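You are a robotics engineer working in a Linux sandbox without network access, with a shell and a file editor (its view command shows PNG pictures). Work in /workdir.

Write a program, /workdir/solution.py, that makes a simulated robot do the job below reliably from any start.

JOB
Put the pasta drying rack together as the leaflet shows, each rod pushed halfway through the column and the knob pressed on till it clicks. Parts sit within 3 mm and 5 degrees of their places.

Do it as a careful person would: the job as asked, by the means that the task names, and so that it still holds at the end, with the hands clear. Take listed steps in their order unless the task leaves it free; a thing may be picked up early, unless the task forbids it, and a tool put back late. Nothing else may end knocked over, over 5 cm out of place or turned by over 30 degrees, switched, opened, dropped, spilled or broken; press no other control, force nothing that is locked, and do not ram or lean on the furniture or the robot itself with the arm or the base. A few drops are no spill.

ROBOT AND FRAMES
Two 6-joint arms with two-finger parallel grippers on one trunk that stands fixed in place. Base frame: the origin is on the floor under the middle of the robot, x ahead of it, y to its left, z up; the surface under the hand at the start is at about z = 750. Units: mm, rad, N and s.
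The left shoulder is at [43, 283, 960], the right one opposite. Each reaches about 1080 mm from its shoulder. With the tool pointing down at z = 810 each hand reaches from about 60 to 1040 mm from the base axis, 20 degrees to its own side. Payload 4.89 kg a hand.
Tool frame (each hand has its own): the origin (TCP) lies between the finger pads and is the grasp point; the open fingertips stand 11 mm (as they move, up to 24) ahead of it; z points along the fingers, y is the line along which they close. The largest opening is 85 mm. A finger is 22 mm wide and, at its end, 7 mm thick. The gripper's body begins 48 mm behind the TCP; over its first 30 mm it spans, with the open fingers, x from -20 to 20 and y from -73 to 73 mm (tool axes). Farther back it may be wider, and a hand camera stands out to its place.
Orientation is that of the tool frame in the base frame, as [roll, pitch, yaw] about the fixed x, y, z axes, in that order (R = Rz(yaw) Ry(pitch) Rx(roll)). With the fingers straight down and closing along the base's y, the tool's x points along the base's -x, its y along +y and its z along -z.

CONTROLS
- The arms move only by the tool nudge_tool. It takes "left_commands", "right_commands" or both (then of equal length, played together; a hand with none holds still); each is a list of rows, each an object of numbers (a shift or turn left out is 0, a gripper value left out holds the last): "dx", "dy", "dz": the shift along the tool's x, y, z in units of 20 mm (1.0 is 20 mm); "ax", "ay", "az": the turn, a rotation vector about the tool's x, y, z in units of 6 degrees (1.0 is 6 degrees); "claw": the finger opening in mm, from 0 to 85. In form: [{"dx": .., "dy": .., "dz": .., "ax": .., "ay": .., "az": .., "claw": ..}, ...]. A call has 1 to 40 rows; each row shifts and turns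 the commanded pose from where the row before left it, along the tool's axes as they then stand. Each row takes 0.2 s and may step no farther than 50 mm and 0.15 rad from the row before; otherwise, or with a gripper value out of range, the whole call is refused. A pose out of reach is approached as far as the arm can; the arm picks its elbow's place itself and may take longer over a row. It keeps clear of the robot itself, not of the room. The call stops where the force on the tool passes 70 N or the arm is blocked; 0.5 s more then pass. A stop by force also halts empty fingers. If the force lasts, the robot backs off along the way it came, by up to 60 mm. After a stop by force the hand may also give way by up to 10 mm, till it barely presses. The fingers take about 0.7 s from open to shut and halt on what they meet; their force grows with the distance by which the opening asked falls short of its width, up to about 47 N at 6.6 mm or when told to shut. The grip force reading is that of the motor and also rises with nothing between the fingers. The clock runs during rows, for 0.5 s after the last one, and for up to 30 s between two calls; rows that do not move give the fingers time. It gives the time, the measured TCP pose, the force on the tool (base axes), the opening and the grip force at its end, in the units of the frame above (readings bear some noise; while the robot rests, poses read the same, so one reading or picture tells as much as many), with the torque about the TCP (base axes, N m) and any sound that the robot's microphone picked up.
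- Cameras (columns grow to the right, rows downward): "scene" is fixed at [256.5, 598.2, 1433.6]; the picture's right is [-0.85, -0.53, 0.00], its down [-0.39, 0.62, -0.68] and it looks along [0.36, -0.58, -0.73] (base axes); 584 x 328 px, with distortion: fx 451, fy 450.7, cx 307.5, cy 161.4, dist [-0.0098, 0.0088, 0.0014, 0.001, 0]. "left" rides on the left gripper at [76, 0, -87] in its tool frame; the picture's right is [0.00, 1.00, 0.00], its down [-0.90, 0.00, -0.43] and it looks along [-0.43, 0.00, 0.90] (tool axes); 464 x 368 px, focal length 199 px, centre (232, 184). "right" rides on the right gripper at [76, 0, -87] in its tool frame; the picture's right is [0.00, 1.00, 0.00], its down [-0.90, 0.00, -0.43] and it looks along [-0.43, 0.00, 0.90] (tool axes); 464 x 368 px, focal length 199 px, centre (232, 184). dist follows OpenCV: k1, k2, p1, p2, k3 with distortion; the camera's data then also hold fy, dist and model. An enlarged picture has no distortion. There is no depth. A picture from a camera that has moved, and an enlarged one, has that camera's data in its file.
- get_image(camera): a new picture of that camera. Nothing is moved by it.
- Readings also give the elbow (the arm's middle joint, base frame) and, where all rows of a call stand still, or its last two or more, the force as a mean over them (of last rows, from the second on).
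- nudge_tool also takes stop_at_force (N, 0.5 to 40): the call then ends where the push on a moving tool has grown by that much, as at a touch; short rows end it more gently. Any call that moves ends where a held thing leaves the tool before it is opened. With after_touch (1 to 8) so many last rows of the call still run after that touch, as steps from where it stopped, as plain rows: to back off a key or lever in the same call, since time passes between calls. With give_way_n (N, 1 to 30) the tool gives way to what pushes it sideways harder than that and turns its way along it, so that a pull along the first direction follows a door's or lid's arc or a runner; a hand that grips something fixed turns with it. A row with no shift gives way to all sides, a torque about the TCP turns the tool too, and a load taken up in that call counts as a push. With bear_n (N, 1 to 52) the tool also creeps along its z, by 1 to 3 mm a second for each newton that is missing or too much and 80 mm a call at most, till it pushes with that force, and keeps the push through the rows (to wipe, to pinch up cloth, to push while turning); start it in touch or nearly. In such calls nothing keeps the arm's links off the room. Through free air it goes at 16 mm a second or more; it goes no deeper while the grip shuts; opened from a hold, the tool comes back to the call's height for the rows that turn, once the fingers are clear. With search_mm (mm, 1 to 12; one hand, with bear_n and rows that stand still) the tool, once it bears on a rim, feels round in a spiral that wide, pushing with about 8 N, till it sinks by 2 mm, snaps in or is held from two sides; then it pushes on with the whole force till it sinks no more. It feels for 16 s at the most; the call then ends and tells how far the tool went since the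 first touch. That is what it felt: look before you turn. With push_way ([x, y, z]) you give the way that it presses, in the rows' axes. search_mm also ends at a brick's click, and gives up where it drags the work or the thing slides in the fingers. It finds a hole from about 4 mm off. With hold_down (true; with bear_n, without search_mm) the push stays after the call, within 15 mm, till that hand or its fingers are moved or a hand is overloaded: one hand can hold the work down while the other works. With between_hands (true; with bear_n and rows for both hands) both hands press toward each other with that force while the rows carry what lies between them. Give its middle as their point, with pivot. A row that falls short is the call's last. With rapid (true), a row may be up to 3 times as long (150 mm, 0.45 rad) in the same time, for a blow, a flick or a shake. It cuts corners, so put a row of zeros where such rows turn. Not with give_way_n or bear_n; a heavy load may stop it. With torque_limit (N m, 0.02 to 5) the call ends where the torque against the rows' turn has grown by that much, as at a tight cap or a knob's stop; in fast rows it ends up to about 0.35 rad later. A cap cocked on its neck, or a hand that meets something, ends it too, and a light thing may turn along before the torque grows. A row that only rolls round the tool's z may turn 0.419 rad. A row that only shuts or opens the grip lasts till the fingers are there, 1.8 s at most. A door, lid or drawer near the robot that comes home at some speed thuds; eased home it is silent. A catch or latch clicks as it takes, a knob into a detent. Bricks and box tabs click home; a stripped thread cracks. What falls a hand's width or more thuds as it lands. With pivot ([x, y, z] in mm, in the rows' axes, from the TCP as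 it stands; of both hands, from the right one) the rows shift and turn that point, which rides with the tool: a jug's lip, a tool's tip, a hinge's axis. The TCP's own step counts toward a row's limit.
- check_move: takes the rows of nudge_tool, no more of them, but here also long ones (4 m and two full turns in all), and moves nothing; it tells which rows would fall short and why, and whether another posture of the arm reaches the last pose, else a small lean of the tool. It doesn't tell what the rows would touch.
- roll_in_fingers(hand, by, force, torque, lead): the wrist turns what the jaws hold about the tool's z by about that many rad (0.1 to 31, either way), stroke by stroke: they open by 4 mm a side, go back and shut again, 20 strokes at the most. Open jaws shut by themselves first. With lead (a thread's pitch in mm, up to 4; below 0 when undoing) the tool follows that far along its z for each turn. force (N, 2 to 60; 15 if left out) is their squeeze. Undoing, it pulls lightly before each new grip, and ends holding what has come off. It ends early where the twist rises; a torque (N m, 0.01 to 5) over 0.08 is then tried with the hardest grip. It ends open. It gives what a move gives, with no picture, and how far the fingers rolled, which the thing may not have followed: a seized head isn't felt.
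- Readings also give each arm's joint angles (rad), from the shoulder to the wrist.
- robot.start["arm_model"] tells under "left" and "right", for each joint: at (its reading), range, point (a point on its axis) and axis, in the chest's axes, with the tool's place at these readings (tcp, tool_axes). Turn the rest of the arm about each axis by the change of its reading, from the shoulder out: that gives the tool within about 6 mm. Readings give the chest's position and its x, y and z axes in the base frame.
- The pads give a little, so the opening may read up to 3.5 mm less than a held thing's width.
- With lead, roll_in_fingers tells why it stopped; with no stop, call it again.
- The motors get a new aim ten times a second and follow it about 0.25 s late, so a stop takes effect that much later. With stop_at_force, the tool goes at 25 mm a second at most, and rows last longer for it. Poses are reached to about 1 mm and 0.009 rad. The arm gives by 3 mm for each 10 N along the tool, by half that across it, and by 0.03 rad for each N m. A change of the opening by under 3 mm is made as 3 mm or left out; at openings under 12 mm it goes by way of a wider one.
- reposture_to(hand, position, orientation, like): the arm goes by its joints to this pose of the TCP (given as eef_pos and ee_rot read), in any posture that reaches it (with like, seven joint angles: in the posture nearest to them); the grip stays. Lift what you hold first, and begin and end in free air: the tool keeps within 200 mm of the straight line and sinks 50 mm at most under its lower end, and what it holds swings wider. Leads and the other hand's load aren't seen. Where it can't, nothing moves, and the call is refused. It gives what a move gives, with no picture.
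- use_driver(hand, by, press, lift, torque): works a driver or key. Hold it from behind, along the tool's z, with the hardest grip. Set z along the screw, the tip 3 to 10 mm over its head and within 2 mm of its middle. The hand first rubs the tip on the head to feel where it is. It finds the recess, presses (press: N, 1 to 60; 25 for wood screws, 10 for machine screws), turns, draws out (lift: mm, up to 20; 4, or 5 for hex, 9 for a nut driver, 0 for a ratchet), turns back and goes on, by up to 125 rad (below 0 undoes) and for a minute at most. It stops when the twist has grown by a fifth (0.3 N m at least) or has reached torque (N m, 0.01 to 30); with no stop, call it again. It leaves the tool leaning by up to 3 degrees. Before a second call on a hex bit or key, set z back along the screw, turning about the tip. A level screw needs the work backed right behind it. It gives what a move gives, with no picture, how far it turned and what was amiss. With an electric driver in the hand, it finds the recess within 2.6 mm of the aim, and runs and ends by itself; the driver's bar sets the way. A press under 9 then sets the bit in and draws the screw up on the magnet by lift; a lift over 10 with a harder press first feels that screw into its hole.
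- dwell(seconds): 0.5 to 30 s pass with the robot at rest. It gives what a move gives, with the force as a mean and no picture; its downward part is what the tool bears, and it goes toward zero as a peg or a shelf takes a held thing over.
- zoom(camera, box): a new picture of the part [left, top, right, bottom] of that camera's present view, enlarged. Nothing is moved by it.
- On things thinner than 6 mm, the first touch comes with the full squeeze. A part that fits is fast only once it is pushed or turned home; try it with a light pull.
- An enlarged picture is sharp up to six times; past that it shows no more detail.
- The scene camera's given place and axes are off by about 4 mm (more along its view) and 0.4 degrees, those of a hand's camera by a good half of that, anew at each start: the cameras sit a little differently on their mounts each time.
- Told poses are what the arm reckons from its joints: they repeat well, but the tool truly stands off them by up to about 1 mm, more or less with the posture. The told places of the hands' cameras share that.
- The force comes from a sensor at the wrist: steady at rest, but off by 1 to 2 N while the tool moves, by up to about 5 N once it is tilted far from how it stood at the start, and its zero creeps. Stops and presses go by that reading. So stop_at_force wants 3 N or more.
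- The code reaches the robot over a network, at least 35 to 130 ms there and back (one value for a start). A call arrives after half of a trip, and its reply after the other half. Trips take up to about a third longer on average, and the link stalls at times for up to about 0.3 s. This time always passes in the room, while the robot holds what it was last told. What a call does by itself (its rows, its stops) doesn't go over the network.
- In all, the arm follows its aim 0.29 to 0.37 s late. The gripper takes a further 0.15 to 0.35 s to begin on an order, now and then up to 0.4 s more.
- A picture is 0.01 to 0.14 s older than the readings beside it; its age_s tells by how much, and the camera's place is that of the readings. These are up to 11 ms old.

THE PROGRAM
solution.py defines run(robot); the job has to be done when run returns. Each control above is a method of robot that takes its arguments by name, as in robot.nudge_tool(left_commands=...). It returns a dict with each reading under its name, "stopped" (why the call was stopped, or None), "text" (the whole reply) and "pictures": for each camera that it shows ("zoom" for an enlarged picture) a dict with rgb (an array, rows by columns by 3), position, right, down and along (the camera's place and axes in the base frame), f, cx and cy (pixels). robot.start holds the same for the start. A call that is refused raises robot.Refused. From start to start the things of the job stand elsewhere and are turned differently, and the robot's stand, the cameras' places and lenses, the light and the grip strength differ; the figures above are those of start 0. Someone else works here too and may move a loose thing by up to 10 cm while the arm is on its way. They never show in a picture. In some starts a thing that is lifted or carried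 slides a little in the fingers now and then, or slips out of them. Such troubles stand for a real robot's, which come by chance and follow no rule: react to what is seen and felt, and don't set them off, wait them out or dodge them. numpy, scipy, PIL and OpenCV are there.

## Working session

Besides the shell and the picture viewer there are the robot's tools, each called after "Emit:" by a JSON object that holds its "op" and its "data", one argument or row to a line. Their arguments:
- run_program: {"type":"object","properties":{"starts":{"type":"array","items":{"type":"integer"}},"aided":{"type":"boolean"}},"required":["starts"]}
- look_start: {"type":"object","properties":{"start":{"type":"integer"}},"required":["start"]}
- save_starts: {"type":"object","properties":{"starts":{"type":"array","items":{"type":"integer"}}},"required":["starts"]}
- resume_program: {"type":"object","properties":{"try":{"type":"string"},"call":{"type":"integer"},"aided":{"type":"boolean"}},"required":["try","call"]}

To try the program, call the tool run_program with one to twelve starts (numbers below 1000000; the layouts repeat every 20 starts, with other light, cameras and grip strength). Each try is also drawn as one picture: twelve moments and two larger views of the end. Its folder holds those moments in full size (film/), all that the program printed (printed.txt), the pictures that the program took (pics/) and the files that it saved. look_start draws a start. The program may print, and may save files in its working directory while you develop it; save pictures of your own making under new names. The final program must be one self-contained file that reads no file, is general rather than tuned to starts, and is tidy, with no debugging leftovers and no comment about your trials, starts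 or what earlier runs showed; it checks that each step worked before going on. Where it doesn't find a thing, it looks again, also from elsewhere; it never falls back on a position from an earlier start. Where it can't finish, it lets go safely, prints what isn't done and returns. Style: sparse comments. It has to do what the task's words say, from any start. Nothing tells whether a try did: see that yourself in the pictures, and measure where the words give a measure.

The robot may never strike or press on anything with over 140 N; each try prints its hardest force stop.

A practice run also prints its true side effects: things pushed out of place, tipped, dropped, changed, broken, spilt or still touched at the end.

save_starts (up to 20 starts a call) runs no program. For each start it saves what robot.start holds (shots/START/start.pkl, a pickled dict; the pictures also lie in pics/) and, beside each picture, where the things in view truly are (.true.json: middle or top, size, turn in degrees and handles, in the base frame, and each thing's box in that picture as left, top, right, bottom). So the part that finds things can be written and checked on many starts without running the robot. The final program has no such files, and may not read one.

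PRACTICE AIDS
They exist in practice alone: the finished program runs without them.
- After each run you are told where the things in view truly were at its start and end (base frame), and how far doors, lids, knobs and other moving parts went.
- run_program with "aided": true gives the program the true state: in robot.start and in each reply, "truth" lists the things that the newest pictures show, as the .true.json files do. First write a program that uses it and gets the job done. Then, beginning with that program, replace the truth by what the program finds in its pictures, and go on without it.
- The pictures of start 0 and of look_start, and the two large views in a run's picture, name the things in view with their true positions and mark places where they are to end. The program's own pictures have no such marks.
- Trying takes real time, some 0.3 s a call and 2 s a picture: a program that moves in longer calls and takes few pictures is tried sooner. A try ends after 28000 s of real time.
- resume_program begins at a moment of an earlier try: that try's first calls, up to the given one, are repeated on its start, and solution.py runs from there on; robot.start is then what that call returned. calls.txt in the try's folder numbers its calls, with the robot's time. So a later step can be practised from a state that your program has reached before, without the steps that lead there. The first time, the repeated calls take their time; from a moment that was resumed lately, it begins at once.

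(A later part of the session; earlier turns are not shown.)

View /workdir/pics/a.png

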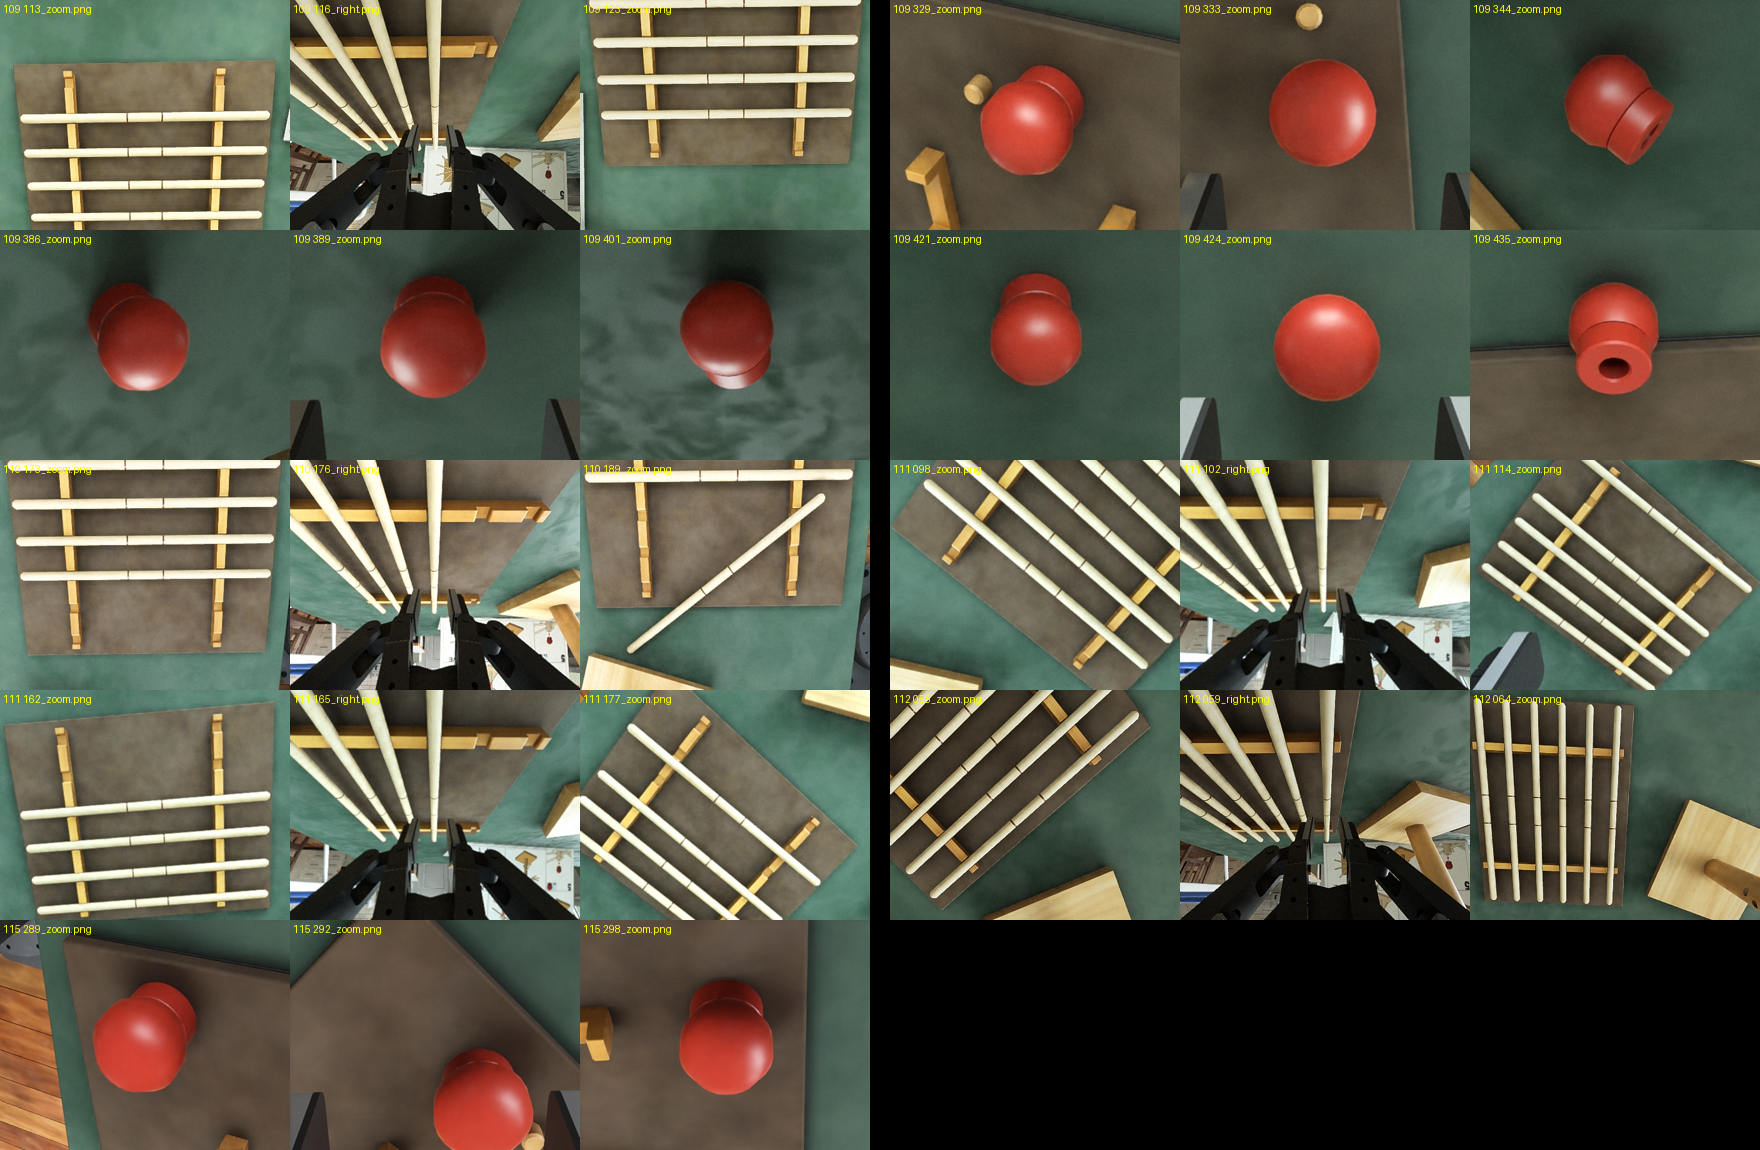

